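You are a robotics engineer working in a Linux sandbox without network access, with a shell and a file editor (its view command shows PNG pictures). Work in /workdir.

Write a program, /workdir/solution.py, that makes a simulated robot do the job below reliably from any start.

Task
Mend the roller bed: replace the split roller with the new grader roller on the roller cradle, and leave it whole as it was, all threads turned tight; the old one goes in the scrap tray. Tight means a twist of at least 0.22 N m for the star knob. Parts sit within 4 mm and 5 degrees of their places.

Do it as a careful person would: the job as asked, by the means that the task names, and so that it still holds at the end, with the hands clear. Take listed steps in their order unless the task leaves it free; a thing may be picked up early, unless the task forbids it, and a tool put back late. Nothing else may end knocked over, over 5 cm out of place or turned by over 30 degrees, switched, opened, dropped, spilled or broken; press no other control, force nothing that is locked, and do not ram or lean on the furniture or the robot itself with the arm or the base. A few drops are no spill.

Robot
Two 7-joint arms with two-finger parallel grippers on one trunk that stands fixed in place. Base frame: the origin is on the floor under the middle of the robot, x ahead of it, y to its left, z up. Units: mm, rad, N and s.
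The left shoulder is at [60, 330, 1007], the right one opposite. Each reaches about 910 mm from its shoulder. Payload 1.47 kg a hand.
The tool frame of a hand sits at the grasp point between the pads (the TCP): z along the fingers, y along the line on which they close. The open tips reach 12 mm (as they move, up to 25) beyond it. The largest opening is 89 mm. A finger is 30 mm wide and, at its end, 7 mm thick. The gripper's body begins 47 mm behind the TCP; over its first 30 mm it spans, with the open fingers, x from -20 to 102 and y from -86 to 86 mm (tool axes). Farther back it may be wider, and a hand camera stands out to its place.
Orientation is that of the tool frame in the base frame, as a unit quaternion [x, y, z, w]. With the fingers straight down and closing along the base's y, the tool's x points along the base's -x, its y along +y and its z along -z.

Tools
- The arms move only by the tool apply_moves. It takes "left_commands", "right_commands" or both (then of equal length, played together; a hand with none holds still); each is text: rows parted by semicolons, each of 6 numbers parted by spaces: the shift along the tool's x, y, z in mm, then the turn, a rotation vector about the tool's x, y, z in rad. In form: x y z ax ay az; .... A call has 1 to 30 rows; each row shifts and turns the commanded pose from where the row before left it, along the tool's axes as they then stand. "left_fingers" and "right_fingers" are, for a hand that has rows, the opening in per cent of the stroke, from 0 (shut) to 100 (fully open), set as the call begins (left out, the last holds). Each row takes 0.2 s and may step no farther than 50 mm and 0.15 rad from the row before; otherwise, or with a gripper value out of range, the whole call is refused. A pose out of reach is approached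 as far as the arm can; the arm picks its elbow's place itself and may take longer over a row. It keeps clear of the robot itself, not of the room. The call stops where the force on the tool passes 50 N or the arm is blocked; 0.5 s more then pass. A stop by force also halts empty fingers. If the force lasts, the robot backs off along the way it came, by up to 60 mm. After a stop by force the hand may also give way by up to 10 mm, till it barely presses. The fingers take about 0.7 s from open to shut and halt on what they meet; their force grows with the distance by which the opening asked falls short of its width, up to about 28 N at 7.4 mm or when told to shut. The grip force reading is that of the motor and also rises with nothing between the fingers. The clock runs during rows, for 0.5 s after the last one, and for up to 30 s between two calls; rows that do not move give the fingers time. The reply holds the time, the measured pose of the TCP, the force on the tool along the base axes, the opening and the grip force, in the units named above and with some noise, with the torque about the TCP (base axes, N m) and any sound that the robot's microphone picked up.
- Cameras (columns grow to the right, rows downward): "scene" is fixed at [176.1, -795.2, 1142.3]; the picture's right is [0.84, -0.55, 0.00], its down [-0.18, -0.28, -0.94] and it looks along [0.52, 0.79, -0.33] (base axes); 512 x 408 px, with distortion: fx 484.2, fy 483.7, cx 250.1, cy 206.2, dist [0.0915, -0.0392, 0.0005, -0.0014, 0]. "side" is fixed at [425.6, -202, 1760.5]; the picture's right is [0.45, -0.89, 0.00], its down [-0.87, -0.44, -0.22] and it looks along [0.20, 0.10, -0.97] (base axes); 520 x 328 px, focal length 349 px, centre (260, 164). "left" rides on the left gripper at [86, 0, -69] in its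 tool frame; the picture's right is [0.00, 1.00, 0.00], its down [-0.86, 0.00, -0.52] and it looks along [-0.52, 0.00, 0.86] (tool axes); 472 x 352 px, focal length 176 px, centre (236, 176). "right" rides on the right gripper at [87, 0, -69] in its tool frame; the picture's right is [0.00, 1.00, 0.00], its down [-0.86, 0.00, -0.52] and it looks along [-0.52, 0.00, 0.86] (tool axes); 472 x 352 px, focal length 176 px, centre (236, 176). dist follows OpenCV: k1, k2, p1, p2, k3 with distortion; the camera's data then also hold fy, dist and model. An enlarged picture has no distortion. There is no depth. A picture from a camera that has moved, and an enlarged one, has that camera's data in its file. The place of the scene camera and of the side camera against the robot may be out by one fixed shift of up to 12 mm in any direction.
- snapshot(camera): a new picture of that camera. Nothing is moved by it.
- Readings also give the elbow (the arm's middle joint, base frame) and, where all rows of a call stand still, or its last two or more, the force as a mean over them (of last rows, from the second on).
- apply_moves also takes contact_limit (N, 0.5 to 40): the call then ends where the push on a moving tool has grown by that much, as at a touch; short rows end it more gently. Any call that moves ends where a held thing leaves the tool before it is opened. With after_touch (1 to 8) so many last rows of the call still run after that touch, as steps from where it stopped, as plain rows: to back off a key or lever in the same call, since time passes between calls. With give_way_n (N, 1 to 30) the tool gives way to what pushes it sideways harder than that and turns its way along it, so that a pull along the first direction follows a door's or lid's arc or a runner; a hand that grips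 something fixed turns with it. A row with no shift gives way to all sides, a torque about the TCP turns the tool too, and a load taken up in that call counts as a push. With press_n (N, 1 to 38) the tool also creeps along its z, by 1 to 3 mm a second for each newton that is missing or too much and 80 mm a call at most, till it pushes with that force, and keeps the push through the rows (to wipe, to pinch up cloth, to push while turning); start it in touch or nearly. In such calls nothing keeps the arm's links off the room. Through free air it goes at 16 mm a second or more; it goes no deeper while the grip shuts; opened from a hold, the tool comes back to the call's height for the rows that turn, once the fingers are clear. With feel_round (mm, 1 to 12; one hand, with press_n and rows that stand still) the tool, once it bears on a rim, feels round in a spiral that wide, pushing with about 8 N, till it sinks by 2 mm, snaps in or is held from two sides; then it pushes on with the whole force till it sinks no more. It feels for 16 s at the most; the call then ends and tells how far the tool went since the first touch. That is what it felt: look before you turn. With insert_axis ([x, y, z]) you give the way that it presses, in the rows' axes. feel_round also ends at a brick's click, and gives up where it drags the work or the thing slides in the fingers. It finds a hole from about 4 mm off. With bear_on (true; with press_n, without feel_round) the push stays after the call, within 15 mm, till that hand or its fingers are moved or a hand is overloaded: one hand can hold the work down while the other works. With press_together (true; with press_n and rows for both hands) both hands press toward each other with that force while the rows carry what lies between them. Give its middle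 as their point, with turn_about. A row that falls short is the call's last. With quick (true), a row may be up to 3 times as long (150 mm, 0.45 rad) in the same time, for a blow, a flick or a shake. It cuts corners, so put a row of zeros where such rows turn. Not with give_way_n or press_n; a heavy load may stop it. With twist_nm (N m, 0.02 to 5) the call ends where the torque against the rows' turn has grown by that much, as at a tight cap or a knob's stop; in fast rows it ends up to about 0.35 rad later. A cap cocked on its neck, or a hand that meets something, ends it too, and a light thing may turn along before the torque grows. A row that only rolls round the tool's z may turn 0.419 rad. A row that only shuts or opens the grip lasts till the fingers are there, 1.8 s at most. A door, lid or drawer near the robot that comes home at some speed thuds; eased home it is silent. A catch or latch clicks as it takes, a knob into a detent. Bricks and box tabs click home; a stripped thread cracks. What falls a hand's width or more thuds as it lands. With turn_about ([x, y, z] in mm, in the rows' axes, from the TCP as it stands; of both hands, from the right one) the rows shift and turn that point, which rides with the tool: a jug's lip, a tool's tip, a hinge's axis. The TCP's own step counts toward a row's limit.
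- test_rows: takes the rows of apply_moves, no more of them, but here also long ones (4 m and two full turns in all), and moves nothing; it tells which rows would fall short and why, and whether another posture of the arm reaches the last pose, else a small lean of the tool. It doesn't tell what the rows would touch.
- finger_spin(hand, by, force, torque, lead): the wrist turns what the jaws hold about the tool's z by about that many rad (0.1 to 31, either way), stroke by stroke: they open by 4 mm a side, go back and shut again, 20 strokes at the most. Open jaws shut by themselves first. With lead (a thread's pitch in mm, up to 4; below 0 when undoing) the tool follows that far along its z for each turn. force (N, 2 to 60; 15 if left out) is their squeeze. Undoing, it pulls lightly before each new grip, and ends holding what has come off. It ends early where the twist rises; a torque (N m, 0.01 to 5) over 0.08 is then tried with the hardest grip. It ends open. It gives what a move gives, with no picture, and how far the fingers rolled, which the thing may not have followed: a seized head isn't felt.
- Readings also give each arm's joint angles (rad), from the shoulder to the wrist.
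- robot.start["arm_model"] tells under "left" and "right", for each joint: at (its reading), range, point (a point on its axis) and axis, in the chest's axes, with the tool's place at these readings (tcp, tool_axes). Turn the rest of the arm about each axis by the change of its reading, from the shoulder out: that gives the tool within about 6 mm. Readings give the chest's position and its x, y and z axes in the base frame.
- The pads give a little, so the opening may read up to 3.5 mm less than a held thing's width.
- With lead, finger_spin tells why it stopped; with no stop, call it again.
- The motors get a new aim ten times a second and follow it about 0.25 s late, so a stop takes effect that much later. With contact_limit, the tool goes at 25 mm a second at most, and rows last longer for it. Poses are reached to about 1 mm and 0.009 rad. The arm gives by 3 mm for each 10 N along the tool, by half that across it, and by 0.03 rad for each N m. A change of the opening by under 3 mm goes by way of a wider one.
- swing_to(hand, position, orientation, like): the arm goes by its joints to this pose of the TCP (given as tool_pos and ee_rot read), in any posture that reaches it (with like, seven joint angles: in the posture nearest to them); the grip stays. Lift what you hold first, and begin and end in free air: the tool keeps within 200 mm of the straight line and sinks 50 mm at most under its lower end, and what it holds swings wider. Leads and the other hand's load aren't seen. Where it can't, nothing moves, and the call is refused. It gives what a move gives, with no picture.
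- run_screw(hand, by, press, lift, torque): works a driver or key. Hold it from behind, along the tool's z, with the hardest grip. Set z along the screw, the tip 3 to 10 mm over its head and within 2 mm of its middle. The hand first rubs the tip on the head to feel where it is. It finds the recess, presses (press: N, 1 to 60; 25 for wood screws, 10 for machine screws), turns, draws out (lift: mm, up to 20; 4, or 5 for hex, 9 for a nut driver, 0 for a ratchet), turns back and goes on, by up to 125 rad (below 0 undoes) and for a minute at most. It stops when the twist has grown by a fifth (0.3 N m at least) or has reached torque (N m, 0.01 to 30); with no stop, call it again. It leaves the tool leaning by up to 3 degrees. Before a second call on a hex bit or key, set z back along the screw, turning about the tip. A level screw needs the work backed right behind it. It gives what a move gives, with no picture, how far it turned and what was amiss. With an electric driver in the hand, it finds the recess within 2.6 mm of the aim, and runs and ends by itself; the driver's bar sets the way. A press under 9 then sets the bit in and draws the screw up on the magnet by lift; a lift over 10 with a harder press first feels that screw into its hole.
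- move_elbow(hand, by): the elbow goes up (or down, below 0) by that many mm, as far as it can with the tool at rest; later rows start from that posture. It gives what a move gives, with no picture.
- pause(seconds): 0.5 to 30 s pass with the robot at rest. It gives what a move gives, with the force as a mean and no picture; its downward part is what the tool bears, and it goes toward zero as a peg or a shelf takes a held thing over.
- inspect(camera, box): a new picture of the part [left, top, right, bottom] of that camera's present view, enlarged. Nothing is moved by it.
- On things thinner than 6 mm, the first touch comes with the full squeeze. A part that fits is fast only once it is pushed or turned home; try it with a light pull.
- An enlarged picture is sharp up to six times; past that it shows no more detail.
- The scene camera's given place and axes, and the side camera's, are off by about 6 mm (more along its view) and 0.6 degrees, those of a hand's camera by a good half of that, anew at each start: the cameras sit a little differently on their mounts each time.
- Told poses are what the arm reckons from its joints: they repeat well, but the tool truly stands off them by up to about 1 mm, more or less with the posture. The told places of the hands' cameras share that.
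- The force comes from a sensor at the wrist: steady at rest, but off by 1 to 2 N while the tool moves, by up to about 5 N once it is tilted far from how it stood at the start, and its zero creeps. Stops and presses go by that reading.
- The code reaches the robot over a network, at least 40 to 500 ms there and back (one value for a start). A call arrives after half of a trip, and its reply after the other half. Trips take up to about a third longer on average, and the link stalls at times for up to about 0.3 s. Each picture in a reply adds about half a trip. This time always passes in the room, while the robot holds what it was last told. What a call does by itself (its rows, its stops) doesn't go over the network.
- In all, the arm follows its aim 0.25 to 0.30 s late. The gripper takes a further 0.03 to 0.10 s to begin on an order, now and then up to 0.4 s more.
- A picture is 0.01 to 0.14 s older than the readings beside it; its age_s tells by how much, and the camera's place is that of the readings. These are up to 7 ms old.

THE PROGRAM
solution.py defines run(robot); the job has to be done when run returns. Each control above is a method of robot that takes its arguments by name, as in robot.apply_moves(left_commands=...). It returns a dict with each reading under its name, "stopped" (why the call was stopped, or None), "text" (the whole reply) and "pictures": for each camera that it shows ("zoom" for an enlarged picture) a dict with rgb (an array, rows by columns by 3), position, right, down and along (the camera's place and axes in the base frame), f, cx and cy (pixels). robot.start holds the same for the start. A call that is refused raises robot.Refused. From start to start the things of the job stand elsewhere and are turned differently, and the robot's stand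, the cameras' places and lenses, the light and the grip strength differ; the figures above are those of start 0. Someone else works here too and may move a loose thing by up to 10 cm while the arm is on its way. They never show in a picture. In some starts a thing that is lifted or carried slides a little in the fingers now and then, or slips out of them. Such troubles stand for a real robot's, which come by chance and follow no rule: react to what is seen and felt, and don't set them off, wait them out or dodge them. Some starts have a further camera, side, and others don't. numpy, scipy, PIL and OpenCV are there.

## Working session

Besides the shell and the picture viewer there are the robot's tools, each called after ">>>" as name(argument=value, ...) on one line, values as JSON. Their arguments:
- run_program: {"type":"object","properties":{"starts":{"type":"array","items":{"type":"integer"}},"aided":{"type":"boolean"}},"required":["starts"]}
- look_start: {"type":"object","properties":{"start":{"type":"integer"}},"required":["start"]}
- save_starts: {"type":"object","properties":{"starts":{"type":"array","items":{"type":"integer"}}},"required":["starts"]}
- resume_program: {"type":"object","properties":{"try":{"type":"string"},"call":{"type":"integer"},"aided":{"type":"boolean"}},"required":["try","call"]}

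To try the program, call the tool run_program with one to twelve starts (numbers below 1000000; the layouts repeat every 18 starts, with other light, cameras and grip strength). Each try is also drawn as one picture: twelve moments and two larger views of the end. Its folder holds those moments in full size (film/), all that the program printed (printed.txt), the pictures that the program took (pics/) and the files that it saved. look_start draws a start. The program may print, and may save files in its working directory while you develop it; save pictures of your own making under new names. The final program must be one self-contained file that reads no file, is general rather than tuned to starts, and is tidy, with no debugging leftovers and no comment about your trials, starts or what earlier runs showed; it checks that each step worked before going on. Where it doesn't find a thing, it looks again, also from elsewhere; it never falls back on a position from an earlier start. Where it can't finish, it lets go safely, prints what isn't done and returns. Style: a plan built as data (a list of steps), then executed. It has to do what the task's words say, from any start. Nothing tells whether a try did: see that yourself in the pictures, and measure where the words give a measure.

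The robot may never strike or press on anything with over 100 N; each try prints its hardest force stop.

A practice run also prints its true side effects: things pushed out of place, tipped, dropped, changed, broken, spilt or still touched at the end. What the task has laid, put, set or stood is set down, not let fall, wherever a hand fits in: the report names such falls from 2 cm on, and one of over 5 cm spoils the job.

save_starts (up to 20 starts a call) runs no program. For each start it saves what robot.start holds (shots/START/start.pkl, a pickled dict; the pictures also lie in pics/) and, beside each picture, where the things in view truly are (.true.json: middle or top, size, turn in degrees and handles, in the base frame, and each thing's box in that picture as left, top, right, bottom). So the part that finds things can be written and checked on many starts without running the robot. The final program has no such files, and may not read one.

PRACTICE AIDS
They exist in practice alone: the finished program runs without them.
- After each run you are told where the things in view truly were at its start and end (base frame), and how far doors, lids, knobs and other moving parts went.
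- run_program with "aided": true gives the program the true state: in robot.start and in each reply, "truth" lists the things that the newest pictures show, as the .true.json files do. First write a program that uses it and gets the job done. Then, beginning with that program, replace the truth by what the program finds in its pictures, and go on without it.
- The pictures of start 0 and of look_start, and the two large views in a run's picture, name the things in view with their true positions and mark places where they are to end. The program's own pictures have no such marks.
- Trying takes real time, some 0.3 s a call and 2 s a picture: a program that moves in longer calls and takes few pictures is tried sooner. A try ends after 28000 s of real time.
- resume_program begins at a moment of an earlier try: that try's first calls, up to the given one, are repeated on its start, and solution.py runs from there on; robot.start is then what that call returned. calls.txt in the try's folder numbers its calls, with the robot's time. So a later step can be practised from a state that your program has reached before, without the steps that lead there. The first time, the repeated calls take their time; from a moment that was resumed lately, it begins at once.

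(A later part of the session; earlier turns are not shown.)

View /workdir/view/a2.png

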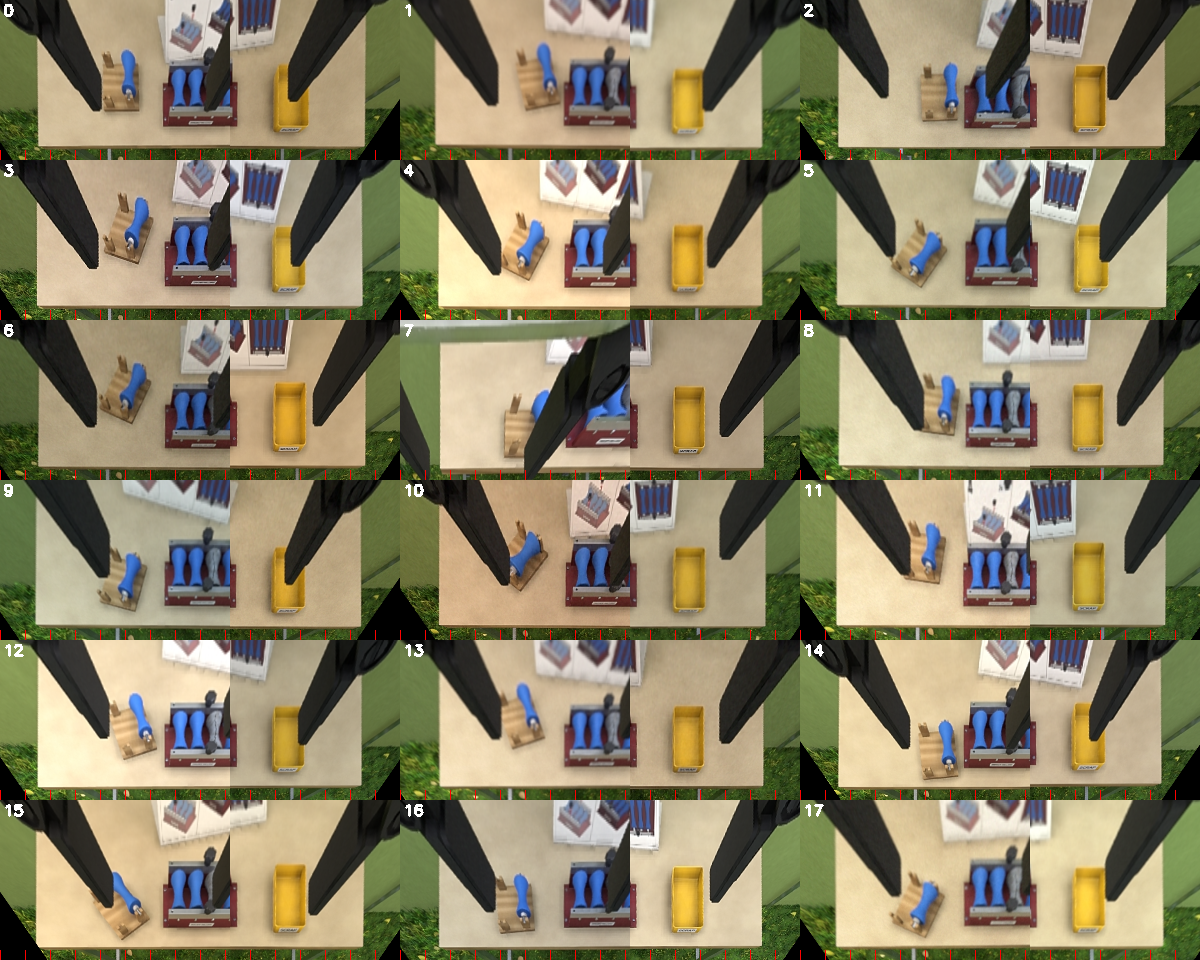

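```bash
cd /workdir; for s in 5 11; do echo == $s; grep -E "stroke|more|open|on stud" runs/009_start$s/printed.txt | sed -E 's/ e \[[^]]*\]//; s/ ff .*q7 [-0-9.]+//; s/ +/ /g' | cut -c1-150 | awk '/more|open|stopped|on stud/{print prev; print; prev=""; next}{prev=$0}' | grep -v '^$' | head -44; done
```

```text
== 5
 on stud t 368.6 p [747.5 -49.9 835.4] ang [92.1 30. -0.1] F [-0.2 0.4 0.7] M [-0.03 -0.03 0.02] op 35.7 stopped in row 6 (right hand): the force on t
 stroke 14 M0 -0.02 t 486.6 p [748.1 -50.6 827.5] ang [-48.2 29.7 -0.3] F [-5.1 -3. 0.6] M [0.13 0.07 0.13] op 36.0 
 stroke 15 M0 -0.03 t 492.3 p [747.8 -49.5 827. ] ang [71.4 30.2 0.1] F [-2.5 0.2 1.7] M [ 0.09 0.02 -0.41] op 35.1 stopped in row 4 (right hand): the
 more t 493.6 p [747.8 -49.5 827. ] ang [71.5 30.2 0.1] F [0.06 0.81 0.77] M [0.1 0.04 0.25] op 35.1 
 more t 494.8 p [747.8 -49.5 827. ] ang [70.7 29.8 0.2] F [1.17 0.48 0.63] M [-0.07 0.15 0.39] op 35.7 
 more t 496.0 p [747.8 -49.5 827. ] ang [69.7 29.9 0.1] F [1.77 0.36 0.65] M [0. 0.05 0.4 ] op 35.7 
 more t 497.2 p [747.8 -49.6 826.9] ang [68.4 29.9 0.1] F [1.68 0.04 0.89] M [0.07 0.15 0.47] op 35.7 
 more t 498.5 p [747.8 -49.5 826.9] ang [67.6 30. 0. ] F [ 1.68 -0.17 0.93] M [0.01 0.14 0.43] op 35.7 
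 more t 499.7 p [747.9 -49.3 827.2] ang [66.4 30.1 0.1] F [ 1.99 -0.07 0.85] M [0.08 0.1 0.39] op 35.7 
 open t 501.1 p [744.6 -56.6 841. ] ang [65.3 30.1 0.1] F [-0.19 0.01 0.53] M [-0.05 -0.08 -0.05] op 46.5 
 on stud t 521.6 p [591.9 -50.1 835.9] ang [177.8 0.2 0.1] F [-0.2 0.3 0.2] M [-0.04 -0.04 0. ] op 36.0 stopped in row 6 (right hand): the force on th
 stroke 6 M0 -0.02 t 604.9 p [592. -50.6 828.2] ang [-122.4 0.1 -0.1] F [-1.9 -2.3 -0.2] M [ 0.03 -0.11 0.07] op 35.7 
 stroke 7 M0 -0.02 t 612.2 p [592.4 -50.5 828.6] ang [160.7 -0.2 0.2] F [2.4 2.3 0. ] M [-0.27 -0.12 -0.13] op 35.1 stopped in row 3 (right hand): the
 more t 613.4 p [592.4 -50.5 828.5] ang [160. -0.1 0.3] F [ 1.29 -1.06 0.67] M [ 0.28 -0.17 0.25] op 35.1 
 more t 614.6 p [592.4 -50.5 828.4] ang [159.1 -0.1 0.3] F [ 0.78 -0.53 0.35] M [ 0.46 -0.18 0.16] op 35.1 
 more t 615.9 p [592.4 -50.5 828.3] ang [157.7 -0.1 0.3] F [ 0.34 -0.47 0.31] M [ 0.37 -0.05 0.09] op 35.1 
 more t 617.1 p [592.3 -50.3 828.2] ang [156.9 -0. 0.2] F [ 0.1 -0.24 0.46] M [-0.45 0.09 0.15] op 35.1 
 more t 618.4 p [592.3 -50.3 828.3] ang [155.6 -0. 0.2] F [ 0.57 0.34 -0.2 ] M [ 0.45 -0.17 0.1 ] op 35.1 
 more t 619.7 p [592.3 -50.3 828.2] ang [154.6 -0.1 0.2] F [-0.16 -0.16 0.17] M [ 0.33 -0.16 0.31] op 35.1 
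 open t 621.5 p [592.5 -50.1 844.7] ang [154. -0.1 0.2] F [-0.12 0.11 -0.67] M [-0.01 -0.07 -0.01] op 46.5 
== 11
 on stud t 431.2 p [748.2 99.9 836. ] ang [56.4 20. 0.1] F [ 0. -0.7 0.9] M [ 0.12 -0.06 -0.05] op 35.1 stopped in row 5 (left hand): the force on the
 stroke 13 M0 0.00 t 557.9 p [748.2 99.8 828.6] ang [-93.4 19.8 0.3] F [-1.4 -1.4 1.2] M [-0.2 -0.31 0.09] op 35.9 
 stroke 14 M0 -0.07 t 564.0 p [749.1 100.6 827.9] ang [32.8 20.4 -0.1] F [-1. -0.4 1.6] M [ 0.22 0.22 -0.16] op 35.5 stopped in row 5 (left hand): the
 more t 565.5 p [749.1 100.5 827.9] ang [32.7 20.4 -0.1] F [ 0.05 -1.3 0.84] M [0.42 0.07 0.12] op 35.5 
 more t 567.0 p [749.2 100.6 827.8] ang [31.4 20.4 -0.2] F [ 0.05 -1.13 0.88] M [-0.04 -0.2 -0.04] op 35.5 
 more t 568.5 p [749.2 100.5 827.7] ang [30.5 20.5 -0.2] F [-0.08 -1.01 0.93] M [-0.02 -0.16 0.41] op 35.5 
 more t 569.9 p [749.2 100.6 827.6] ang [29.2 20.5 -0.2] F [ 0.18 -0.99 0.67] M [0.5 0.12 0.26] op 35.5 
 more t 571.4 p [749.2 100.5 827.6] ang [28. 20.5 -0.1] F [ 0.37 -0.96 0.93] M [-0.2 -0.22 -0.04] op 35.1 
 more t 572.9 p [749.2 100.5 827.5] ang [27. 20.5 -0.1] F [ 0.76 -1.45 0.48] M [ 0.19 -0.01 0.02] op 35.1 
 open t 574.6 p [744.1 97.8 843.6] ang [26.4 20.5 -0.1] F [-0.16 -0.62 0.03] M [ 0.07 -0.01 -0.03] op 46.0 
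 on stud t 596.2 p [592.8 99.7 836.7] ang [126.3 -0. 0. ] F [ 1.8 -0.5 -3.5] M [ 0.01 -0.15 -0.01] op 35.9 stopped in row 5 (left hand): the force on 
 stroke 6 M0 -0.01 t 689.6 p [591.7 100. 829.5] ang [-173.6 0.1 -0.1] F [-2.3 -1.9 1.2] M [ 0.06 -0.07 -0.02] op 35.9 
 stroke 7 M0 -0.02 t 697.3 p [592.2 100.7 829. ] ang [84.2 0.3 0. ] F [-0.3 0.8 2.1] M [ 0.1 0.01 -0.36] op 35.5 stopped in row 7 (left hand): the tor
 more t 698.8 p [592.3 100.7 829. ] ang [84.3 0.3 0. ] F [ 0.15 -0.33 0.94] M [0.19 0.06 0.14] op 35.5 
 more t 700.3 p [592.3 100.7 829. ] ang [83.2 0.3 0. ] F [ 0.18 -0.55 0.6 ] M [-0.13 -0.4 0.33] op 35.5 
 more t 701.8 p [592.3 100.7 829. ] ang [82.1 0.3 0. ] F [-0.26 -0.61 0.71] M [0.17 0.36 0.19] op 35.5 
 more t 703.3 p [592.3 100.6 828.9] ang [81.1 0.3 0. ] F [-0.02 -0.57 0.88] M [0.16 0.18 0.21] op 35.5 
 more t 704.8 p [592.3 100.6 828.9] ang [80. 0.2 0.1] F [-0.02 -0.39 0.81] M [-0.09 -0.36 0.36] op 35.5 
 more t 706.2 p [592.3 100.5 828.9] ang [78.8 0.1 0.2] F [-0.23 -0.37 0.48] M [-0.01 -0.23 0.45] op 35.5 
 open t 707.9 p [592.3 100.5 844.9] ang [78.2 0.2 0.1] F [-0.13 -0.06 0.17] M [ 0.01 -0.04 -0.02] op 46.4 
```

```bash
mkdir -p /workdir/src && cd /workdir/src && cat > geo.py <<'E'
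import math

import cv2
import numpy as np
from scipy.ndimage import map_coordinates
from scipy.optimize import least_squares
from scipy.spatial.transform import Rotation

DEG = math.pi / 180


class Setback(Exception):
    """One attempt went wrong; the step looks again and starts over."""


class NotDone(Exception):
    """A step cannot be finished."""


# ---------------------------------------------------------------- poses (4 x 4, mm and rad)

def shift(x=0.0, y=0.0, z=0.0):
    pose = np.eye(4)
    pose[:3, 3] = x, y, z
    return pose


def turn(x=0.0, y=0.0, z=0.0):
    pose = np.eye(4)
    pose[:3, :3] = Rotation.from_rotvec([x, y, z]).as_matrix()
    return pose


def apply(pose, points):
    return np.asarray(points, float) @ pose[:3, :3].T + pose[:3, 3]


def inverse(pose):
    return np.linalg.inv(pose)


def wrap(angle):
    return (angle + math.pi) % (2 * math.pi) - math.pi


def heading(pose):
    return math.atan2(pose[1, 0], pose[0, 0])


def difference(a, b):
    """The shift and the rotation vector that lead from pose a to pose b, in a's axes."""
    step = inverse(a) @ b
    return np.r_[step[:3, 3], Rotation.from_matrix(step[:3, :3]).as_rotvec()]


def distance(a, b):
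    return np.linalg.norm(a[:3, 3] - b[:3, 3])


def attitude(yaw=0.0, lean=0.0, roll=0.0):
    """Fingers down, the camera's side towards yaw and raised by lean."""
    return turn(z=yaw) @ turn(x=roll) @ turn(y=-lean) @ turn(x=math.pi)


def angles(pose):
    """Yaw, lean and roll of a tool pose."""
    yaw, roll, pitch = Rotation.from_matrix((pose @ turn(x=math.pi))[:3, :3]).as_euler('ZXY')
    return np.array([yaw, -pitch, roll])


def about(point, pose):
    """The motion pose, carried out about a point."""
    return shift(*point) @ pose @ shift(*-np.asarray(point, float))


# ---------------------------------------------------------------- the arms

STROKE = 88.8           # the gripper's largest opening
WRIST = 246.8, 76.0     # the wrist's centre: behind the TCP, and beside the tool's axis
REACH = 646.0           # from the shoulder to the wrist's centre, at the most


class Arm:
    """One arm with its gripper; every move is reckoned from the measured pose."""

    def __init__(self, robot, side):
        self.robot, self.side = robot, side
        self.sign = 1 if side == 'left' else -1
        self.shoulder = np.add(robot.start['chest position'], robot.start['arm_model'][side]['point'][0])
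        self.note(robot.start)

    def note(self, reply):
        def reading(name):
            return np.array(reply[f'{self.side}_{name}'], float)
        self.pose = shift(*reading('tool_pos'))
        self.pose[:3, :3] = Rotation.from_quat(reading('ee_rot')).as_matrix()
        self.force, self.moment = reading('force'), reading('moment')
        self.opening, self.joints = float(reading('opening')), reading('joint angles')
        return reply['stopped']

    def bearing(self, pose):
        """The direction from the shoulder to a pose."""
        return math.atan2(pose[1, 3] - self.shoulder[1], pose[0, 3] - self.shoulder[0])

    def spare(self, pose):
        """How much reach is left with the tool at this pose (below 0: out of reach)."""
        axis = pose[:3, 2]
        way = pose[:3, 3] - WRIST[0] * axis - self.shoulder
        along = way @ axis
        if abs(wrap(angles(pose)[0] - self.bearing(pose))) > 160 * DEG:
            return -1.0
        return REACH - math.hypot(along, np.linalg.norm(way - along * axis) - WRIST[1])

    def follow(self, poses=(), opening=None, wait=0, **options):
        """Run the tool through poses and let it settle; gives why it was stopped, or None."""
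        path = [self.pose] * (1 + wait) + list(poses)
        rows = [' '.join(f'{v:.5f}' for v in difference(a, b)) for a, b in zip(path, path[1:] + path[-1:])]
        if opening is not None:
            options[f'{self.side}_fingers'] = float(np.clip(100 * opening / STROKE, 0, 100))
        for first in range(0, len(rows), 30):
            options[f'{self.side}_commands'] = ';'.join(rows[first:first + 30])
            stopped = self.note(self.robot.apply_moves(**options))
            if stopped:
                return stopped
        return None

    def line(self, start, goal, step=45.0):
        """Poses from start to goal; the wrist turns the way that keeps it off its end stops."""
        first, last = angles(start), angles(goal)
        now = self.bearing(self.pose) + self.sign * self.joints[6]
        first[0] = now + wrap(first[0] - now)
        last[0] = self.bearing(goal) + wrap(last[0] - self.bearing(goal))
        count = math.ceil(max(distance(start, goal) / step, np.linalg.norm(last - first) / 0.13, 1))
        return [shift(*(start + (goal - start) * t)[:3, 3]) @ attitude(*(first + (last - first) * t))
                for t in np.arange(1, count + 1) / count]

    def move(self, goal, step=45.0, **options):
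        return self.follow(self.line(self.pose, goal, step), **options)

    def nudge(self, x=0.0, y=0.0, z=0.0, step=45.0, **options):
        return self.move(shift(x, y, z) @ self.pose, step, **options)

    def off(self, goal):
        """How far the tool is from a pose, a turn counting at 100 mm from its axis."""
        error = difference(self.pose, goal)
        return max(np.linalg.norm(error[:3]), 100 * np.linalg.norm(error[3:]))

    def settle(self, goal):
        """Take out what error is left at a pose in free air."""
        for _ in range(3):
            if self.off(goal) < 0.7:
                break
            self.move(goal)
        if self.off(goal) > 3:
            raise Setback(f'the {self.side} hand fell {self.off(goal):.0f} mm short')

    def swivel(self, centre, angle, rise=0.0, step=0.14, **options):
        """Turn the hand about the upright line through centre."""
        count = math.ceil(abs(angle) / step)
        return self.follow([shift(z=rise * t) @ about(centre, turn(z=angle * t)) @ self.pose
                            for t in np.arange(1, count + 1) / count], **options)

    def swing(self, goal):
        """Go through free air to a pose, ending with the elbow up."""
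        bearing = self.bearing(goal)
        like = [-self.sign * bearing, 0.4, 0.0, 1.6, 0.0, 1.3, self.sign * wrap(angles(goal)[0] - bearing)]
        try:
            self.note(self.robot.swing_to(hand=self.side, position=goal[:3, 3].tolist(), like=like,
                                          orientation=Rotation.from_matrix(goal[:3, :3]).as_quat().tolist()))
        except self.robot.Refused:
            self.move(goal)
E
cat > dev.py <<'E'


# ---- development only
import json as _json, time as _time
class Spy:
    def __init__(s, robot):
        s._r=robot; s.start=robot.start; s.Refused=robot.Refused; s._f=open('log.jsonl','w'); s._n=0; s.truth=robot.start.get('truth',[]); s.clock=0; s.tag=''
    def say(s,*a):
        s._f.write(_json.dumps({'say':' '.join(str(np.round(x,2).tolist()) if isinstance(x,(np.ndarray,float)) else str(x) for x in a),'n':s._n,'t':s.clock})+'\n'); s._f.flush()
    def __getattr__(s,name):
        f=getattr(s._r,name)
        def call(**k):
            a={x:(len(v.split(';')) if x.endswith('commands') else v) for x,v in k.items()}
            try: r=f(**k)
            except s.Refused as e:
                s._f.write(_json.dumps({'n':s._n,'call':name,'args':a,'refused':str(e)},default=str)+'\n'); raise
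            s._n+=1; s.clock=r.get('clock',s.clock)
            side=k.get('hand') or ('left' if 'left_commands' in k else 'right' if 'right_commands' in k else k.get('camera') if k.get('camera') in('left','right') else None)
            o={'n':s._n,'call':name,'args':a,'t':s.clock,'side':side}
            for sd in ([side] if side else ['left','right']):
                for key in ('tool_pos','ee_rot','force','moment','opening','finger_force','joint angles'):
                    if f'{sd}_{key}' in r: o[key if side else sd+key]=r[f'{sd}_{key}']
            if r.get('stopped'): o['stopped']=r['stopped']
            if r.get('heard'): o['heard']=r['heard']
            ex=[l for l in r.get('text','').split('\n') if 'reach' in l or 'rolled' in l]
            if ex: o['text']=ex
            if r.get('pictures') and 'truth' in r: s.truth=o['truth']=r['truth']
            s._f.write(_json.dumps(o,default=lambda v:np.asarray(v).tolist())+'\n'); s._f.flush()
            return r
        return call
_run=run
def run(robot):
    global SPY
    SPY=Spy(robot); _run(SPY)
E
cat > ../t2.py <<'E'
def run(robot):
    T=robot.start['truth'];K=sorted(t['centre'] for t in T if t['name']=='star knob')
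    L,R=Arm(robot,'left'),Arm(robot,'right')
    for A in (L,R):
        p=shift(530,A.sign*550,980);A.swing(p@attitude(A.bearing(p)));robot.say('rest',A.pose[:3,3],A.joints)
    A=L if K[0][1]>0 else R
    for k,lean in ((0,0),(1,30*DEG)):
        C=np.array(K[k][:2]+[828.5]);b=A.bearing(shift(*C))
        G=shift(*C)@attitude(b-0.3,lean)@shift(z=-16)
        A.swing(shift(z=100)@G);A.move(shift(z=30)@G,opening=48);A.settle(shift(z=30)@G);A.move(G,15);A.settle(G)
        A.follow(opening=0,wait=1)
        def meas(tag):
            M=[]
            for i in range(6): A.note(robot.pause(seconds=0.5));M.append(A.moment[2])
            t=min([t for t in robot.inspect(camera=A.side,box=[176,120,296,250])['truth'] if t['name']=='star knob'],key=lambda t:abs(t['centre'][0]-C[0]))
            robot.say(tag,'hand %.1f'%((angles(A.pose)[0]-b+0.3)/DEG),'knob',t['yaw'],'Mz %.2f'%np.mean(M),np.array(M),'op',A.opening)
        meas('shut')
        for d in (2,2,3,4,6,10,20):
            A.swivel(C,d*DEG,step=0.03);meas('undo')
        for d in (15,10,6,4,4,4,4,4,4,6,6,8,8):
            A.swivel(C,-d*DEG,step=0.03);meas('tighten')
        A.follow(opening=46,wait=1);meas('open');A.follow(opening=0,wait=1);meas('shut')
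        for d in (2,2,3,4,6,10):
            A.swivel(C,d*DEG,step=0.03);meas('undo')
        A.follow(opening=46,wait=1);A.nudge(z=100)
E
cd ..; cat src/geo.py t2.py src/dev.py > solution.py
cat > /tmp/say.py <<'E'
import sys,json
for l in open(sys.argv[1]+'/log.jsonl'):
    o=json.loads(l)
    if 'say' in o: print(o['n'],'%.0f'%o['t'],o['say'])
    elif 'heard' in o or 'refused' in o or 'text' in o: print(o['n'],o.get('t'),o['call'],o.get('heard',''),o.get('refused',''),str(o.get('text',''))[:150])
E
```

```text
(no output)
```

>>> run_program(starts=[0,11], aided=true)

```text
start 0: the program ran to its end; ended at 591 s after 480 calls; force stops 0; side effects: none; picture: runs/011_start0/film.png
truly, at the start (base frame, mm): grader roller middle [670.0, 40.0, 785.0], turned -90.0 degrees; grader roller middle [670.0, -20.0, 785.0], turned -90.0 degrees; grader roller middle [736.0, 220.0, 785.0], turned -90.0 degrees; grader roller middle [670.0, -140.0, 785.0], turned -90.0 degrees; keeper bar middle [592.0, -50.0, 800.0], turned -90.0 degrees; keeper bar middle [748.0, -50.0, 800.0], turned -90.0 degrees; star knob middle [592.0, -50.0, 822.0], turned -90.0 degrees; star knob middle [748.0, -50.0, 822.0], turned -90.0 degrees; split roller middle [670.0, -80.0, 785.0], turned -90.0 degrees; scrap tray top [670.0, -390.0, 744.0], turned -90.0 degrees; scrap tray middle [670.0, -390.0, 760.0], turned -90.0 degrees
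truly, at the end (base frame, mm): grader roller middle [670.0, 40.0, 785.0], turned -90.0 degrees; grader roller middle [670.0, -20.0, 785.0], turned -90.0 degrees; grader roller middle [736.0, 220.0, 785.0], turned -90.0 degrees; grader roller middle [670.0, -140.0, 785.0], turned -90.0 degrees; keeper bar middle [592.0, -50.0, 800.0], turned -90.0 degrees; keeper bar middle [748.0, -50.0, 800.0], turned -90.0 degrees; star knob middle [592.0, -50.0, 822.0], turned -101.0 degrees; star knob middle [748.0, -50.0, 822.0], turned -99.0 degrees; split roller middle [670.0, -80.0, 785.0], turned -90.0 degrees; scrap tray top [670.0, -390.0, 744.0], turned -90.0 degrees; leaflet middle [966.0, -109.0, 873.0], turned -80.0 degrees; roller cradle middle [735.0, 260.0, 765.0], turned -90.0 degrees; scrap tray middle [670.0, -390.0, 760.0], turned -90.0 degrees

start 11: the program ran to its end; ended at 626 s after 483 calls; force stops 0; side effects: none; picture: runs/011_start11/film.png
truly, at the start (base frame, mm): grader roller middle [670.0, 190.0, 785.0], turned -90.0 degrees; grader roller middle [670.0, 130.0, 785.0], turned -90.0 degrees; grader roller middle [764.0, 355.0, 785.0], turned -98.0 degrees; grader roller middle [670.0, 10.0, 785.0], turned -90.0 degrees; keeper bar middle [592.0, 100.0, 800.0], turned -90.0 degrees; keeper bar middle [748.0, 100.0, 800.0], turned -90.0 degrees; star knob middle [592.0, 100.0, 822.0], turned -90.0 degrees; star knob middle [748.0, 100.0, 822.0], turned -90.0 degrees; split roller middle [670.0, 70.0, 785.0], turned -90.0 degrees; scrap tray top [670.0, -240.0, 744.0], turned -90.0 degrees; scrap tray middle [670.0, -240.0, 760.0], turned -90.0 degrees
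truly, at the end (base frame, mm): grader roller middle [670.0, 190.0, 785.0], turned -90.0 degrees; grader roller middle [670.0, 130.0, 785.0], turned -90.0 degrees; grader roller middle [764.0, 355.0, 785.0], turned -98.0 degrees; grader roller middle [670.0, 10.0, 785.0], turned -90.0 degrees; keeper bar middle [592.0, 100.0, 800.0], turned -90.0 degrees; keeper bar middle [748.0, 100.0, 800.0], turned -90.0 degrees; star knob middle [592.0, 100.0, 822.0], turned -105.0 degrees; star knob middle [748.0, 100.0, 822.0], turned -103.0 degrees; split roller middle [670.0, 70.0, 785.0], turned -90.0 degrees; scrap tray top [670.0, -240.0, 744.0], turned -90.0 degrees; leaflet middle [926.0, 25.0, 873.0], turned -83.0 degrees; roller cradle middle [770.0, 395.0, 765.0], turned -98.0 degrees; scrap tray middle [670.0, -240.0, 760.0], turned -90.0 degrees
```

```bash
cd /workdir; python3 /tmp/say.py runs/011_start0 | cut -c1-140; python3 /tmp/say.py runs/011_start11 | cut -c1-60 | awk '{printf "%s %s %s %s %s | ", $3,$5,$7,$9,""; if(NR%6==0) print ""}'
```

```text
1 4 rest [530.3, 550.1, 980.4] [-0.62, 0.16, 0.2, 1.81, -0.03, 1.18, 0.02]
2 7 rest [529.6, -550.5, 980.2] [-0.63, 0.16, 0.21, 1.81, -0.04, 1.18, 0.03]
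13 23 shut hand -0.1 knob -90.0 Mz -0.00 [-0.01, 0.0, 0.0, 0.0, 0.0, 0.0] op 35.3
21 32 undo hand 1.9 knob -88.0 Mz -0.03 [-0.04, -0.04, -0.03, -0.03, -0.02, -0.02] op 35.3
29 42 undo hand 3.7 knob -86.0 Mz -0.03 [-0.04, -0.03, -0.03, -0.03, -0.02, -0.02] op 35.3
37 51 undo hand 6.8 knob -83.0 Mz -0.01 [-0.01, -0.01, -0.01, -0.01, -0.01, -0.01] op 35.3
45 60 undo hand 10.9 knob -79.0 Mz -0.02 [-0.03, -0.02, -0.03, -0.02, -0.02, -0.02] op 35.3
53 70 undo hand 16.8 knob -73.0 Mz -0.01 [-0.01, -0.02, -0.01, -0.01, -0.01, -0.01] op 35.3
61 80 undo hand 26.6 knob -63.0 Mz -0.03 [-0.04, -0.03, -0.04, -0.03, -0.03, -0.03] op 35.3
69 91 undo hand 46.8 knob -43.0 Mz -0.03 [-0.04, -0.04, -0.04, -0.03, -0.03, -0.03] op 35.3
77 102 tighten hand 32.2 knob -58.0 Mz 0.01 [0.01, 0.01, 0.0, 0.01, 0.01, 0.01] op 35.3
85 112 tighten hand 22.1 knob -68.0 Mz 0.02 [0.03, 0.03, 0.02, 0.02, 0.02, 0.02] op 35.3
93 122 tighten hand 15.8 knob -74.0 Mz 0.01 [0.01, 0.01, 0.01, 0.02, 0.0, 0.0] op 35.3
101 131 tighten hand 11.9 knob -78.0 Mz 0.00 [0.01, 0.0, 0.01, 0.0, 0.0, 0.0] op 35.3
109 140 tighten hand 8.1 knob -82.0 Mz 0.02 [0.02, 0.02, 0.02, 0.02, 0.02, 0.02] op 35.3
117 150 tighten hand 4.1 knob -86.0 Mz 0.03 [0.04, 0.04, 0.03, 0.03, 0.03, 0.02] op 35.3
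125 159 tighten hand -0.1 knob -90.0 Mz 0.04 [0.04, 0.04, 0.03, 0.03, 0.04, 0.03] op 35.3
133 169 tighten hand -3.9 knob -94.0 Mz 0.04 [0.05, 0.04, 0.05, 0.04, 0.03, 0.04] op 35.3
141 178 tighten hand -7.9 knob -98.0 Mz 0.04 [0.05, 0.08, 0.05, 0.01, 0.03, 0.04] op 35.3
149 188 tighten hand -14.0 knob -104.0 Mz -0.03 [0.02, -0.1, -0.17, 0.17, 0.12, -0.2] op 35.3
157 198 tighten hand -19.7 knob -109.0 Mz 0.19 [0.09, 0.26, 0.22, 0.17, 0.26, 0.15] op 35.3
165 207 tighten hand -27.8 knob -117.0 Mz 0.08 [0.18, 0.16, 0.09, 0.07, -0.11, 0.08] op 35.3
173 217 tighten hand -35.6 knob -123.0 Mz 0.22 [0.09, 0.24, 0.37, 0.17, 0.36, 0.07] op 35.6
181 227 open hand -36.1 knob -123.0 Mz -0.00 [-0.01, 0.0, 0.0, 0.0, 0.0, 0.0] op 46.5
189 236 shut hand -35.9 knob -123.0 Mz 0.09 [-0.13, 0.23, 0.33, -0.08, 0.11, 0.09] op 35.6
197 245 undo hand -33.9 knob -123.0 Mz 0.07 [-0.29, -0.11, 0.21, 0.29, 0.03, 0.32] op 35.3
205 255 undo hand -32.0 knob -122.0 Mz 0.06 [0.07, 0.1, 0.23, -0.16, -0.07, 0.21] op 35.3
213 264 undo hand -29.2 knob -121.0 Mz -0.11 [-0.36, -0.27, 0.18, -0.17, -0.15, 0.13] op 35.3
221 274 undo hand -25.3 knob -117.0 Mz -0.10 [0.05, -0.16, -0.27, -0.27, -0.15, 0.17] op 35.3
229 284 undo hand -19.1 knob -111.0 Mz 0.04 [-0.02, 0.16, -0.14, 0.05, -0.02, 0.19] op 35.3
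237 294 undo hand -9.1 knob -101.0 Mz -0.05 [-0.02, -0.13, -0.1, 0.16, -0.11, -0.12] op 35.6
254 316 shut hand -0.2 knob -90.0 Mz -0.01 [-0.02, -0.01, 0.0, -0.02, 0.01, 0.0] op 35.6
262 326 undo hand 2.0 knob -88.0 Mz -0.02 [-0.03, -0.03, -0.02, -0.02, -0.01, -0.01] op 35.6
270 335 undo hand 4.1 knob -86.0 Mz -0.02 [-0.04, -0.01, -0.01, -0.02, -0.01, -0.01] op 35.6
278 344 undo hand 6.7 knob -83.0 Mz 0.03 [0.02, 0.02, 0.02, 0.04, 0.04, 0.02] op 35.6
286 354 undo hand 10.8 knob -79.0 Mz 0.05 [0.04, 0.04, 0.05, 0.06, 0.05, 0.05] op 35.6
294 363 undo hand 16.9 knob -73.0 Mz 0.02 [0.01, 0.01, 0.01, 0.02, 0.02, 0.02] op 35.6
302 374 undo hand 26.9 knob -63.0 Mz -0.02 [-0.03, -0.03, -0.02, -0.01, 0.0, -0.01] op 35.6
310 385 undo hand 46.7 knob -43.0 Mz -0.05 [-0.06, -0.05, -0.05, -0.05, -0.04, -0.04] op 35.6
318 396 tighten hand 32.1 knob -58.0 Mz 0.02 [0.02, 0.03, 0.02, 0.02, 0.02, 0.02] op 35.6
326 406 tighten hand 22.1 knob -68.0 Mz 0.06 [0.05, 0.06, 0.06, 0.06, 0.06, 0.05] op 35.6
334 415 tighten hand 16.2 knob -74.0 Mz 0.03 [0.02, 0.03, 0.03, 0.03, 0.04, 0.04] op 35.6
342 425 tighten hand 12.2 knob -78.0 Mz 0.05 [0.05, 0.04, 0.05, 0.05, 0.05, 0.05] op 35.6
350 434 tighten hand 8.2 knob -82.0 Mz 0.05 [0.06, 0.05, 0.05, 0.05, 0.05, 0.05] op 35.6
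358 444 tighten hand 4.1 knob -86.0 Mz 0.07 [0.08, 0.07, 0.07, 0.07, 0.06, 0.07] op 35.6
366 453 tighten hand 0.2 knob -90.0 Mz 0.07 [0.07, 0.07, 0.06, 0.07, 0.07, 0.06] op 35.6
374 463 tighten hand -3.8 knob -94.0 Mz 0.07 [0.08, 0.08, 0.07, 0.07, 0.07, 0.07] op 35.6
382 472 tighten hand -8.0 knob -98.0 Mz 0.10 [0.12, 0.08, 0.1, 0.1, 0.08, 0.12] op 35.6
390 482 tighten hand -13.9 knob -104.0 Mz 0.03 [0.16, -0.01, 0.22, -0.01, -0.01, -0.17] op 35.6
398 492 tighten hand -20.1 knob -110.0 Mz 0.05 [-0.18, 0.17, 0.43, 0.0, -0.15, 0.01] op 35.6
406 501 tighten hand -28.0 knob -117.0 Mz 0.22 [0.46, 0.45, -0.16, 0.32, 0.13, 0.14] op 35.6
414 511 tighten hand -36.0 knob -121.0 Mz 0.24 [0.36, 0.42, 0.15, 0.38, 0.38, -0.24] op 36.0
422 521 open hand -36.0 knob -121.0 Mz 0.04 [0.04, 0.04, 0.04, 0.05, 0.05, 0.04] op 46.5
430 531 shut hand -36.1 knob -121.0 Mz 0.10 [0.14, 0.29, 0.21, -0.17, -0.24, 0.34] op 36.0
438 540 undo hand -34.2 knob -121.0 Mz -0.05 [0.02, 0.12, -0.32, -0.12, -0.33, 0.35] op 36.0
446 549 undo hand -32.0 knob -119.0 Mz -0.10 [-0.14, -0.24, -0.33, -0.35, 0.03, 0.42] op 36.0
454 558 undo hand -29.0 knob -118.0 Mz 0.01 [-0.23, -0.03, 0.32, -0.15, -0.15, 0.32] op 35.6
462 568 undo hand -24.9 knob -115.0 Mz 0.10 [-0.06, 0.31, 0.26, 0.36, -0.07, -0.19] op 35.6
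470 578 undo hand -19.1 knob -109.0 Mz 0.14 [0.32, 0.15, -0.27, 0.33, 0.4, -0.12] op 35.6
478 588 undo hand -9.3 knob -99.0 Mz -0.02 [-0.01, -0.09, 0.0, -0.05, -0.01, 0.01] op 35.6
rest 550.4, [-0.63, 0.2,  | rest -550.7, [-0.66, 0.23,  | shut 0.1 -90.0 -0.01  | undo 1.7 -88.0 -0.04  | undo 3.7 -86.0 -0.04  | undo 6.8 -83.0 -0.01  | 
undo 10.8 -79.0 -0.01  | undo 16.9 -73.0 -0.02  | undo 27.0 -63.0 -0.02  | undo 47.1 -43.0 -0.02  | tighten 32.0 -58.0 0.02  | tighten 21.9 -68.0 0.01  | 
tighten 16.0 -74.0 -0.00  | tighten 12.1 -78.0 0.00  | tighten 8.3 -82.0 0.01  | tighten 3.9 -87.0 0.01  | tighten 0.2 -90.0 0.03  | tighten -4.0 -94.0 0.05  | 
tighten -7.9 -98.0 0.04  | tighten -13.9 -104.0 0.07  | tighten -20.0 -110.0 0.09  | tighten -27.7 -118.0 0.08  | tighten -35.8 -121.0 0.01  | open -36.0 -121.0 -0.01  | 
shut -35.8 -121.0 0.05  | undo -34.2 -120.0 -0.11  | undo -31.9 -120.0 -0.11  | undo -29.1 -119.0 -0.02  | undo -24.9 -119.0 -0.09  | undo -19.0 -115.0 -0.05  | 
undo -9.3 -105.0 -0.03  | shut -0.2 -90.0 0.01  | undo 1.8 -88.0 -0.03  | undo 3.7 -86.0 -0.03  | undo 6.9 -83.0 -0.02  | undo 10.8 -79.0 -0.01  | 
undo 16.8 -73.0 -0.00  | undo 26.8 -63.0 -0.07  | undo 46.8 -43.0 -0.07  | tighten 32.1 -58.0 -0.05  | tighten 22.0 -68.0 -0.00  | tighten 16.1 -74.0 -0.01  | 
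tighten 11.8 -79.0 0.02  | tighten 8.0 -83.0 0.02  | tighten 4.3 -87.0 0.03  | tighten -0.0 -92.0 0.04  | tighten -3.8 -95.0 0.06  | tighten -7.9 -100.0 0.06  | 
tighten -13.7 -105.0 0.11  | tighten -19.8 -111.0 0.12  | tighten -27.7 -118.0 0.31  | tighten -35.8 -125.0 0.26  | open -35.8 -125.0 0.03  | shut -35.8 -125.0 -0.01  | 
undo -33.8 -124.0 -0.00  | undo -32.1 -124.0 -0.03  | undo -29.0 -122.0 -0.01  | undo -25.1 -119.0 -0.16  | undo -19.1 -113.0 -0.06  | undo -9.2 -103.0 0.02  | 
```

```bash
cd /workdir; cat > t2.py <<'E'
def run(robot):
    T=robot.start['truth'];K=sorted(t['centre'] for t in T if t['name']=='star knob')
    L,R=Arm(robot,'left'),Arm(robot,'right')
    A=L if K[0][1]>0 else R
    for k,lean in ((0,0),(1,30*DEG)):
        C=np.array(K[k][:2]+[828.5]);b=A.bearing(shift(*C))+(0 if k==0 else 1.0)
        G=shift(*C)@attitude(b,lean)@shift(z=-16)
        A.swing(shift(z=100)@G);A.move(shift(z=30)@G,opening=48);A.settle(shift(z=30)@G);A.move(G,15);A.settle(G)
        def meas(tag):
            t=min([t for t in robot.inspect(camera=A.side,box=[176,120,296,250])['truth'] if t['name']=='star knob'],key=lambda t:abs(t['centre'][0]-C[0]))
            robot.say(tag,'hand %.1f'%((angles(A.pose)[0]-b)/DEG),'knob',t['yaw'],t['centre'],'M',A.moment,'op',A.opening)
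        if k==0:
            for tq in (0.1,0.22,0.3,0.4,0.55,0.8):
                r=robot.finger_spin(hand=A.side,by=1.5,force=28,torque=tq,lead=1.25);A.note(r)
                robot.say([l for l in r['text'].split('\n') if not l.startswith(('left_','right_','chest','clock'))]);meas('spin %.2f'%tq)
        else:
            for tq in (0.15,0.22,0.3,0.3,0.4,0.4,0.5,0.6):
                A.move(G,opening=46,wait=1);A.settle(G);A.follow(opening=0,wait=1)
                s=A.swivel(C,-60*DEG,step=0.04,twist_nm=tq);meas('twist %.2f %s'%(tq,bool(s)))
                A.follow(opening=46,wait=1);A.swivel(C,b-angles(A.pose)[0])
        A.follow(opening=46,wait=1);A.nudge(z=100)
E
cat src/geo.py t2.py src/dev.py > solution.py
```

```text
(no output)
```

>>> run_program(starts=[0,11,5], aided=true)

```text
start 0: the program ran to its end; ended at 184 s after 84 calls; force stops 0; side effects: none; picture: runs/012_start0/film.png
truly, at the start (base frame, mm): grader roller middle [670.0, 40.0, 785.0], turned -90.0 degrees; grader roller middle [670.0, -20.0, 785.0], turned -90.0 degrees; grader roller middle [736.0, 220.0, 785.0], turned -90.0 degrees; grader roller middle [670.0, -140.0, 785.0], turned -90.0 degrees; keeper bar middle [592.0, -50.0, 800.0], turned -90.0 degrees; keeper bar middle [748.0, -50.0, 800.0], turned -90.0 degrees; star knob middle [592.0, -50.0, 822.0], turned -90.0 degrees; star knob middle [748.0, -50.0, 822.0], turned -90.0 degrees; split roller middle [670.0, -80.0, 785.0], turned -90.0 degrees; scrap tray top [670.0, -390.0, 744.0], turned -90.0 degrees; scrap tray middle [670.0, -390.0, 760.0], turned -90.0 degrees
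truly, at the end (base frame, mm): grader roller middle [670.0, 40.0, 785.0], turned -90.0 degrees; grader roller middle [670.0, -20.0, 785.0], turned -90.0 degrees; grader roller middle [736.0, 220.0, 785.0], turned -90.0 degrees; grader roller middle [670.0, -140.0, 785.0], turned -90.0 degrees; keeper bar middle [592.0, -50.0, 800.0], turned -90.0 degrees; keeper bar middle [748.0, -50.0, 800.0], turned -90.0 degrees; star knob middle [592.0, -50.0, 822.0], turned -128.0 degrees; star knob middle [748.0, -50.0, 822.0], turned -125.0 degrees; split roller middle [670.0, -80.0, 785.0], turned -90.0 degrees; scrap tray top [670.0, -390.0, 744.0], turned -90.0 degrees; leaflet middle [966.0, -109.0, 873.0], turned -80.0 degrees; roller cradle middle [735.0, 260.0, 765.0], turned -90.0 degrees; scrap tray middle [670.0, -390.0, 760.0], turned -90.0 degrees

start 11: the program ran to its end; ended at 186 s after 87 calls; force stops 0; side effects: none; picture: runs/012_start11/film.png
truly, at the start (base frame, mm): grader roller middle [670.0, 190.0, 785.0], turned -90.0 degrees; grader roller middle [670.0, 130.0, 785.0], turned -90.0 degrees; grader roller middle [764.0, 355.0, 785.0], turned -98.0 degrees; grader roller middle [670.0, 10.0, 785.0], turned -90.0 degrees; keeper bar middle [592.0, 100.0, 800.0], turned -90.0 degrees; keeper bar middle [748.0, 100.0, 800.0], turned -90.0 degrees; star knob middle [592.0, 100.0, 822.0], turned -90.0 degrees; star knob middle [748.0, 100.0, 822.0], turned -90.0 degrees; split roller middle [670.0, 70.0, 785.0], turned -90.0 degrees; scrap tray top [670.0, -240.0, 744.0], turned -90.0 degrees; scrap tray middle [670.0, -240.0, 760.0], turned -90.0 degrees
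truly, at the end (base frame, mm): grader roller middle [670.0, 190.0, 785.0], turned -90.0 degrees; grader roller middle [670.0, 130.0, 785.0], turned -90.0 degrees; grader roller middle [764.0, 355.0, 785.0], turned -98.0 degrees; grader roller middle [670.0, 10.0, 785.0], turned -90.0 degrees; keeper bar middle [592.0, 100.0, 800.0], turned -90.0 degrees; keeper bar middle [748.0, 100.0, 800.0], turned -90.0 degrees; star knob middle [592.0, 100.0, 822.0], turned -130.0 degrees; star knob middle [748.0, 100.0, 822.0], turned -119.0 degrees; split roller middle [670.0, 70.0, 785.0], turned -90.0 degrees; scrap tray top [670.0, -240.0, 744.0], turned -90.0 degrees; leaflet middle [926.0, 25.0, 873.0], turned -83.0 degrees; roller cradle middle [770.0, 395.0, 765.0], turned -98.0 degrees; scrap tray middle [670.0, -240.0, 760.0], turned -90.0 degrees

start 5: the program ran to its end; ended at 163 s after 79 calls; force stops 0; side effects: none; picture: runs/012_start5/film.png
truly, at the start (base frame, mm): grader roller middle [670.0, 40.0, 785.0], turned -90.0 degrees; grader roller middle [670.0, -20.0, 785.0], turned -90.0 degrees; grader roller middle [665.0, 240.0, 785.0], turned -125.0 degrees; grader roller middle [670.0, -140.0, 785.0], turned -90.0 degrees; keeper bar middle [592.0, -50.0, 800.0], turned -90.0 degrees; keeper bar middle [748.0, -50.0, 800.0], turned -90.0 degrees; star knob middle [592.0, -50.0, 822.0], turned -90.0 degrees; star knob middle [748.0, -50.0, 822.0], turned -90.0 degrees; split roller middle [670.0, -80.0, 785.0], turned -90.0 degrees; scrap tray top [670.0, -390.0, 744.0], turned -90.0 degrees; roller cradle middle [688.0, 274.0, 765.0], turned -125.0 degrees; scrap tray middle [670.0, -390.0, 760.0], turned -90.0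 degrees
truly, at the end (base frame, mm): grader roller middle [670.0, 40.0, 785.0], turned -90.0 degrees; grader roller middle [670.0, -20.0, 785.0], turned -90.0 degrees; grader roller middle [665.0, 240.0, 785.0], turned -125.0 degrees; grader roller middle [670.0, -140.0, 785.0], turned -90.0 degrees; keeper bar middle [592.0, -50.0, 800.0], turned -90.0 degrees; keeper bar middle [748.0, -50.0, 800.0], turned -90.0 degrees; star knob middle [592.0, -50.0, 822.0], turned -128.0 degrees; star knob middle [748.0, -50.0, 822.0], turned -128.0 degrees; split roller middle [670.0, -80.0, 785.0], turned -90.0 degrees; scrap tray top [670.0, -390.0, 744.0], turned -90.0 degrees; leaflet middle [965.0, -161.0, 873.0], turned -103.0 degrees; roller cradle middle [688.0, 274.0, 765.0], turned -125.0 degrees; scrap tray middle [670.0, -390.0, 760.0], turned -90.0 degrees
```

```bash
cd /workdir; for s in 0 11 5; do echo == $s; python3 /tmp/say.py runs/012_start$s | grep -v "finger_spin  " | cut -c1-230; done
```

```text
== 0
10 26 ['fingers rolled: 0.017', 'strokes: 2', 'stopped: the twist at the wrist rose to the torque asked for']
11 26 spin 0.10 hand -2.0 knob -93.0 [592.0, -50.0, 822.0] M [-0.01, -0.03, 0.0] op 52.4
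12 39 ['fingers rolled: 0.017', 'strokes: 2', 'stopped: the twist at the wrist rose to the torque asked for']
13 39 spin 0.22 hand -14.7 knob -107.0 [592.0, -50.0, 822.0] M [0.0, 0.01, 0.0] op 53.3
14 52 ['fingers rolled: 0.122', 'strokes: 2', 'stopped: the twist at the wrist rose to the torque asked for']
15 52 spin 0.30 hand -22.9 knob -119.0 [592.0, -50.0, 822.0] M [0.0, 0.01, 0.0] op 53.3
16 65 ['fingers rolled: 0.017', 'strokes: 2', 'stopped: the twist at the wrist rose to the torque asked for']
17 65 spin 0.40 hand -23.2 knob -119.0 [592.0, -50.0, 822.0] M [0.02, -0.01, 0.0] op 52.1
18 78 ['fingers rolled: 0.0', 'strokes: 2', 'stopped: the twist at the wrist rose to the torque asked for']
19 78 spin 0.55 hand -25.0 knob -121.0 [592.0, -50.0, 822.0] M [0.01, -0.02, -0.01] op 52.4
20 96 ['fingers rolled: 1.501', 'strokes: 3']
21 96 spin 0.80 hand -120.0 knob -128.0 [592.0, -50.0, 822.0] M [0.0, 0.0, -0.01] op 52.1
34 116 twist 0.15 True hand -7.1 knob -97.0 [748.0, -50.0, 822.0] M [0.19, 0.07, -0.07] op 35.3
41 125 twist 0.22 True hand -6.0 knob -102.0 [748.0, -50.0, 822.0] M [0.21, 0.01, -0.19] op 35.6
49 135 twist 0.30 True hand -4.5 knob -107.0 [748.0, -50.0, 822.0] M [0.1, -0.21, -0.14] op 36.0
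55 143 twist 0.30 True hand -2.6 knob -109.0 [748.0, -50.0, 822.0] M [0.14, 0.04, -0.4] op 35.6
61 152 twist 0.40 True hand -8.3 knob -117.0 [748.0, -50.0, 822.0] M [0.15, -0.19, -0.18] op 35.6
67 159 twist 0.40 True hand -3.7 knob -117.0 [748.0, -50.0, 822.0] M [0.19, 0.3, -0.2] op 35.3
74 168 twist 0.50 True hand -5.3 knob -118.0 [748.0, -50.0, 822.0] M [0.1, 0.23, -0.51] op 35.3
80 178 twist 0.60 True hand -16.4 knob -125.0 [748.0, -50.0, 822.0] M [-0.18, -0.34, -0.32] op 35.6
== 11
8 25 ['fingers rolled: 0.0', 'strokes: 2', 'stopped: the twist at the wrist rose to the torque asked for']
9 25 spin 0.10 hand -2.8 knob -93.0 [592.0, 100.0, 822.0] M [-0.01, -0.01, 0.0] op 53.4
10 38 ['fingers rolled: 0.017', 'strokes: 2', 'stopped: the twist at the wrist rose to the torque asked for']
11 38 spin 0.22 hand -12.0 knob -104.0 [592.0, 100.0, 822.0] M [0.03, -0.03, -0.01] op 53.4
12 51 ['fingers rolled: 0.017', 'strokes: 2', 'stopped: the twist at the wrist rose to the torque asked for']
13 51 spin 0.30 hand -13.4 knob -107.0 [592.0, 100.0, 822.0] M [-0.01, -0.02, -0.01] op 53.4
14 66 ['fingers rolled: 0.349', 'strokes: 2', 'stopped: the twist at the wrist rose to the torque asked for']
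15 66 spin 0.40 hand -36.7 knob -117.0 [592.0, 100.0, 822.0] M [0.03, -0.02, -0.01] op 53.0
16 79 ['fingers rolled: 0.0', 'strokes: 2', 'stopped: the twist at the wrist rose to the torque asked for']
17 79 spin 0.55 hand -42.4 knob -123.0 [592.0, 100.0, 822.0] M [0.07, -0.03, -0.01] op 52.3
18 88 ['fingers rolled: 1.501', 'strokes: 2']
19 88 spin 0.80 hand -128.4 knob -130.0 [592.0, 100.0, 822.0] M [0.01, -0.02, 0.0] op 52.3
32 110 twist 0.15 True hand -6.1 knob -96.0 [748.0, 100.0, 822.0] M [0.05, 0.07, -0.08] op 35.5
38 118 twist 0.22 True hand -7.1 knob -102.0 [748.0, 100.0, 822.0] M [0.18, 0.08, -0.15] op 35.9
47 130 twist 0.30 True hand -4.0 knob -106.0 [748.0, 100.0, 822.0] M [-0.07, -0.04, -0.31] op 35.5
56 141 twist 0.30 True hand -3.2 knob -109.0 [748.0, 100.0, 822.0] M [-0.16, -0.02, -0.28] op 35.1
62 149 twist 0.40 True hand -3.6 knob -112.0 [748.0, 100.0, 822.0] M [0.02, -0.11, -0.41] op 35.1
71 160 twist 0.40 True hand -4.4 knob -114.0 [748.0, 100.0, 822.0] M [0.18, 0.01, -0.4] op 35.5
77 169 twist 0.50 True hand -5.0 knob -114.0 [748.0, 100.0, 822.0] M [-0.38, -0.15, -0.29] op 35.1
83 179 twist 0.60 True hand -13.1 knob -119.0 [748.0, 100.0, 822.0] M [-0.14, -0.09, -0.48] op 35.1
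== 5
6 21 ['fingers rolled: 0.017', 'strokes: 2', 'stopped: the twist at the wrist rose to the torque asked for']
7 21 spin 0.10 hand -2.9 knob -94.0 [592.0, -50.0, 822.0] M [-0.06, -0.02, 0.0] op 52.5
8 33 ['fingers rolled: 0.017', 'strokes: 2', 'stopped: the twist at the wrist rose to the torque asked for']
9 33 spin 0.22 hand -11.8 knob -104.0 [592.0, -50.0, 822.0] M [0.03, 0.0, 0.0] op 53.1
10 45 ['fingers rolled: 0.017', 'strokes: 2', 'stopped: the twist at the wrist rose to the torque asked for']
11 45 spin 0.30 hand -15.4 knob -109.0 [592.0, -50.0, 822.0] M [0.01, 0.02, 0.01] op 53.1
12 58 ['fingers rolled: 0.017', 'strokes: 2', 'stopped: the twist at the wrist rose to the torque asked for']
13 58 spin 0.40 hand -17.7 knob -113.0 [592.0, -50.0, 822.0] M [-0.01, 0.0, 0.0] op 53.1
14 71 ['fingers rolled: 0.017', 'strokes: 2', 'stopped: the twist at the wrist rose to the torque asked for']
15 71 spin 0.55 hand -21.2 knob -117.0 [592.0, -50.0, 822.0] M [0.01, 0.03, 0.0] op 52.5
16 80 ['fingers rolled: 1.501', 'strokes: 2']
17 80 spin 0.80 hand -107.2 knob -128.0 [592.0, -50.0, 822.0] M [-0.01, 0.0, 0.01] op 52.5
29 96 twist 0.15 True hand -6.7 knob -97.0 [748.0, -50.0, 822.0] M [-0.08, -0.14, -0.12] op 35.1
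35 103 twist 0.22 True hand -4.6 knob -101.0 [748.0, -50.0, 822.0] M [0.08, 0.1, -0.19] op 36.0
44 112 twist 0.30 True hand -5.6 knob -107.0 [748.0, -50.0, 822.0] M [0.05, 0.11, -0.19] op 36.0
51 120 twist 0.30 True hand -1.8 knob -109.0 [748.0, -50.0, 822.0] M [-0.1, -0.14, -0.22] op 35.7
57 127 twist 0.40 True hand -7.7 knob -116.0 [748.0, -50.0, 822.0] M [-0.16, -0.17, -0.2] op 35.7
63 133 twist 0.40 True hand -1.9 knob -115.0 [748.0, -50.0, 822.0] M [0.1, 0.03, -0.34] op 35.1
69 148 twist 0.50 False hand -59.4 knob -127.0 [748.0, -50.0, 822.0] M [-0.22, -0.11, 0.22] op 35.1
75 158 twist 0.60 True hand -17.3 knob -128.0 [748.0, -50.0, 822.0] M [0.09, 0.04, 0.02] op 35.1
```

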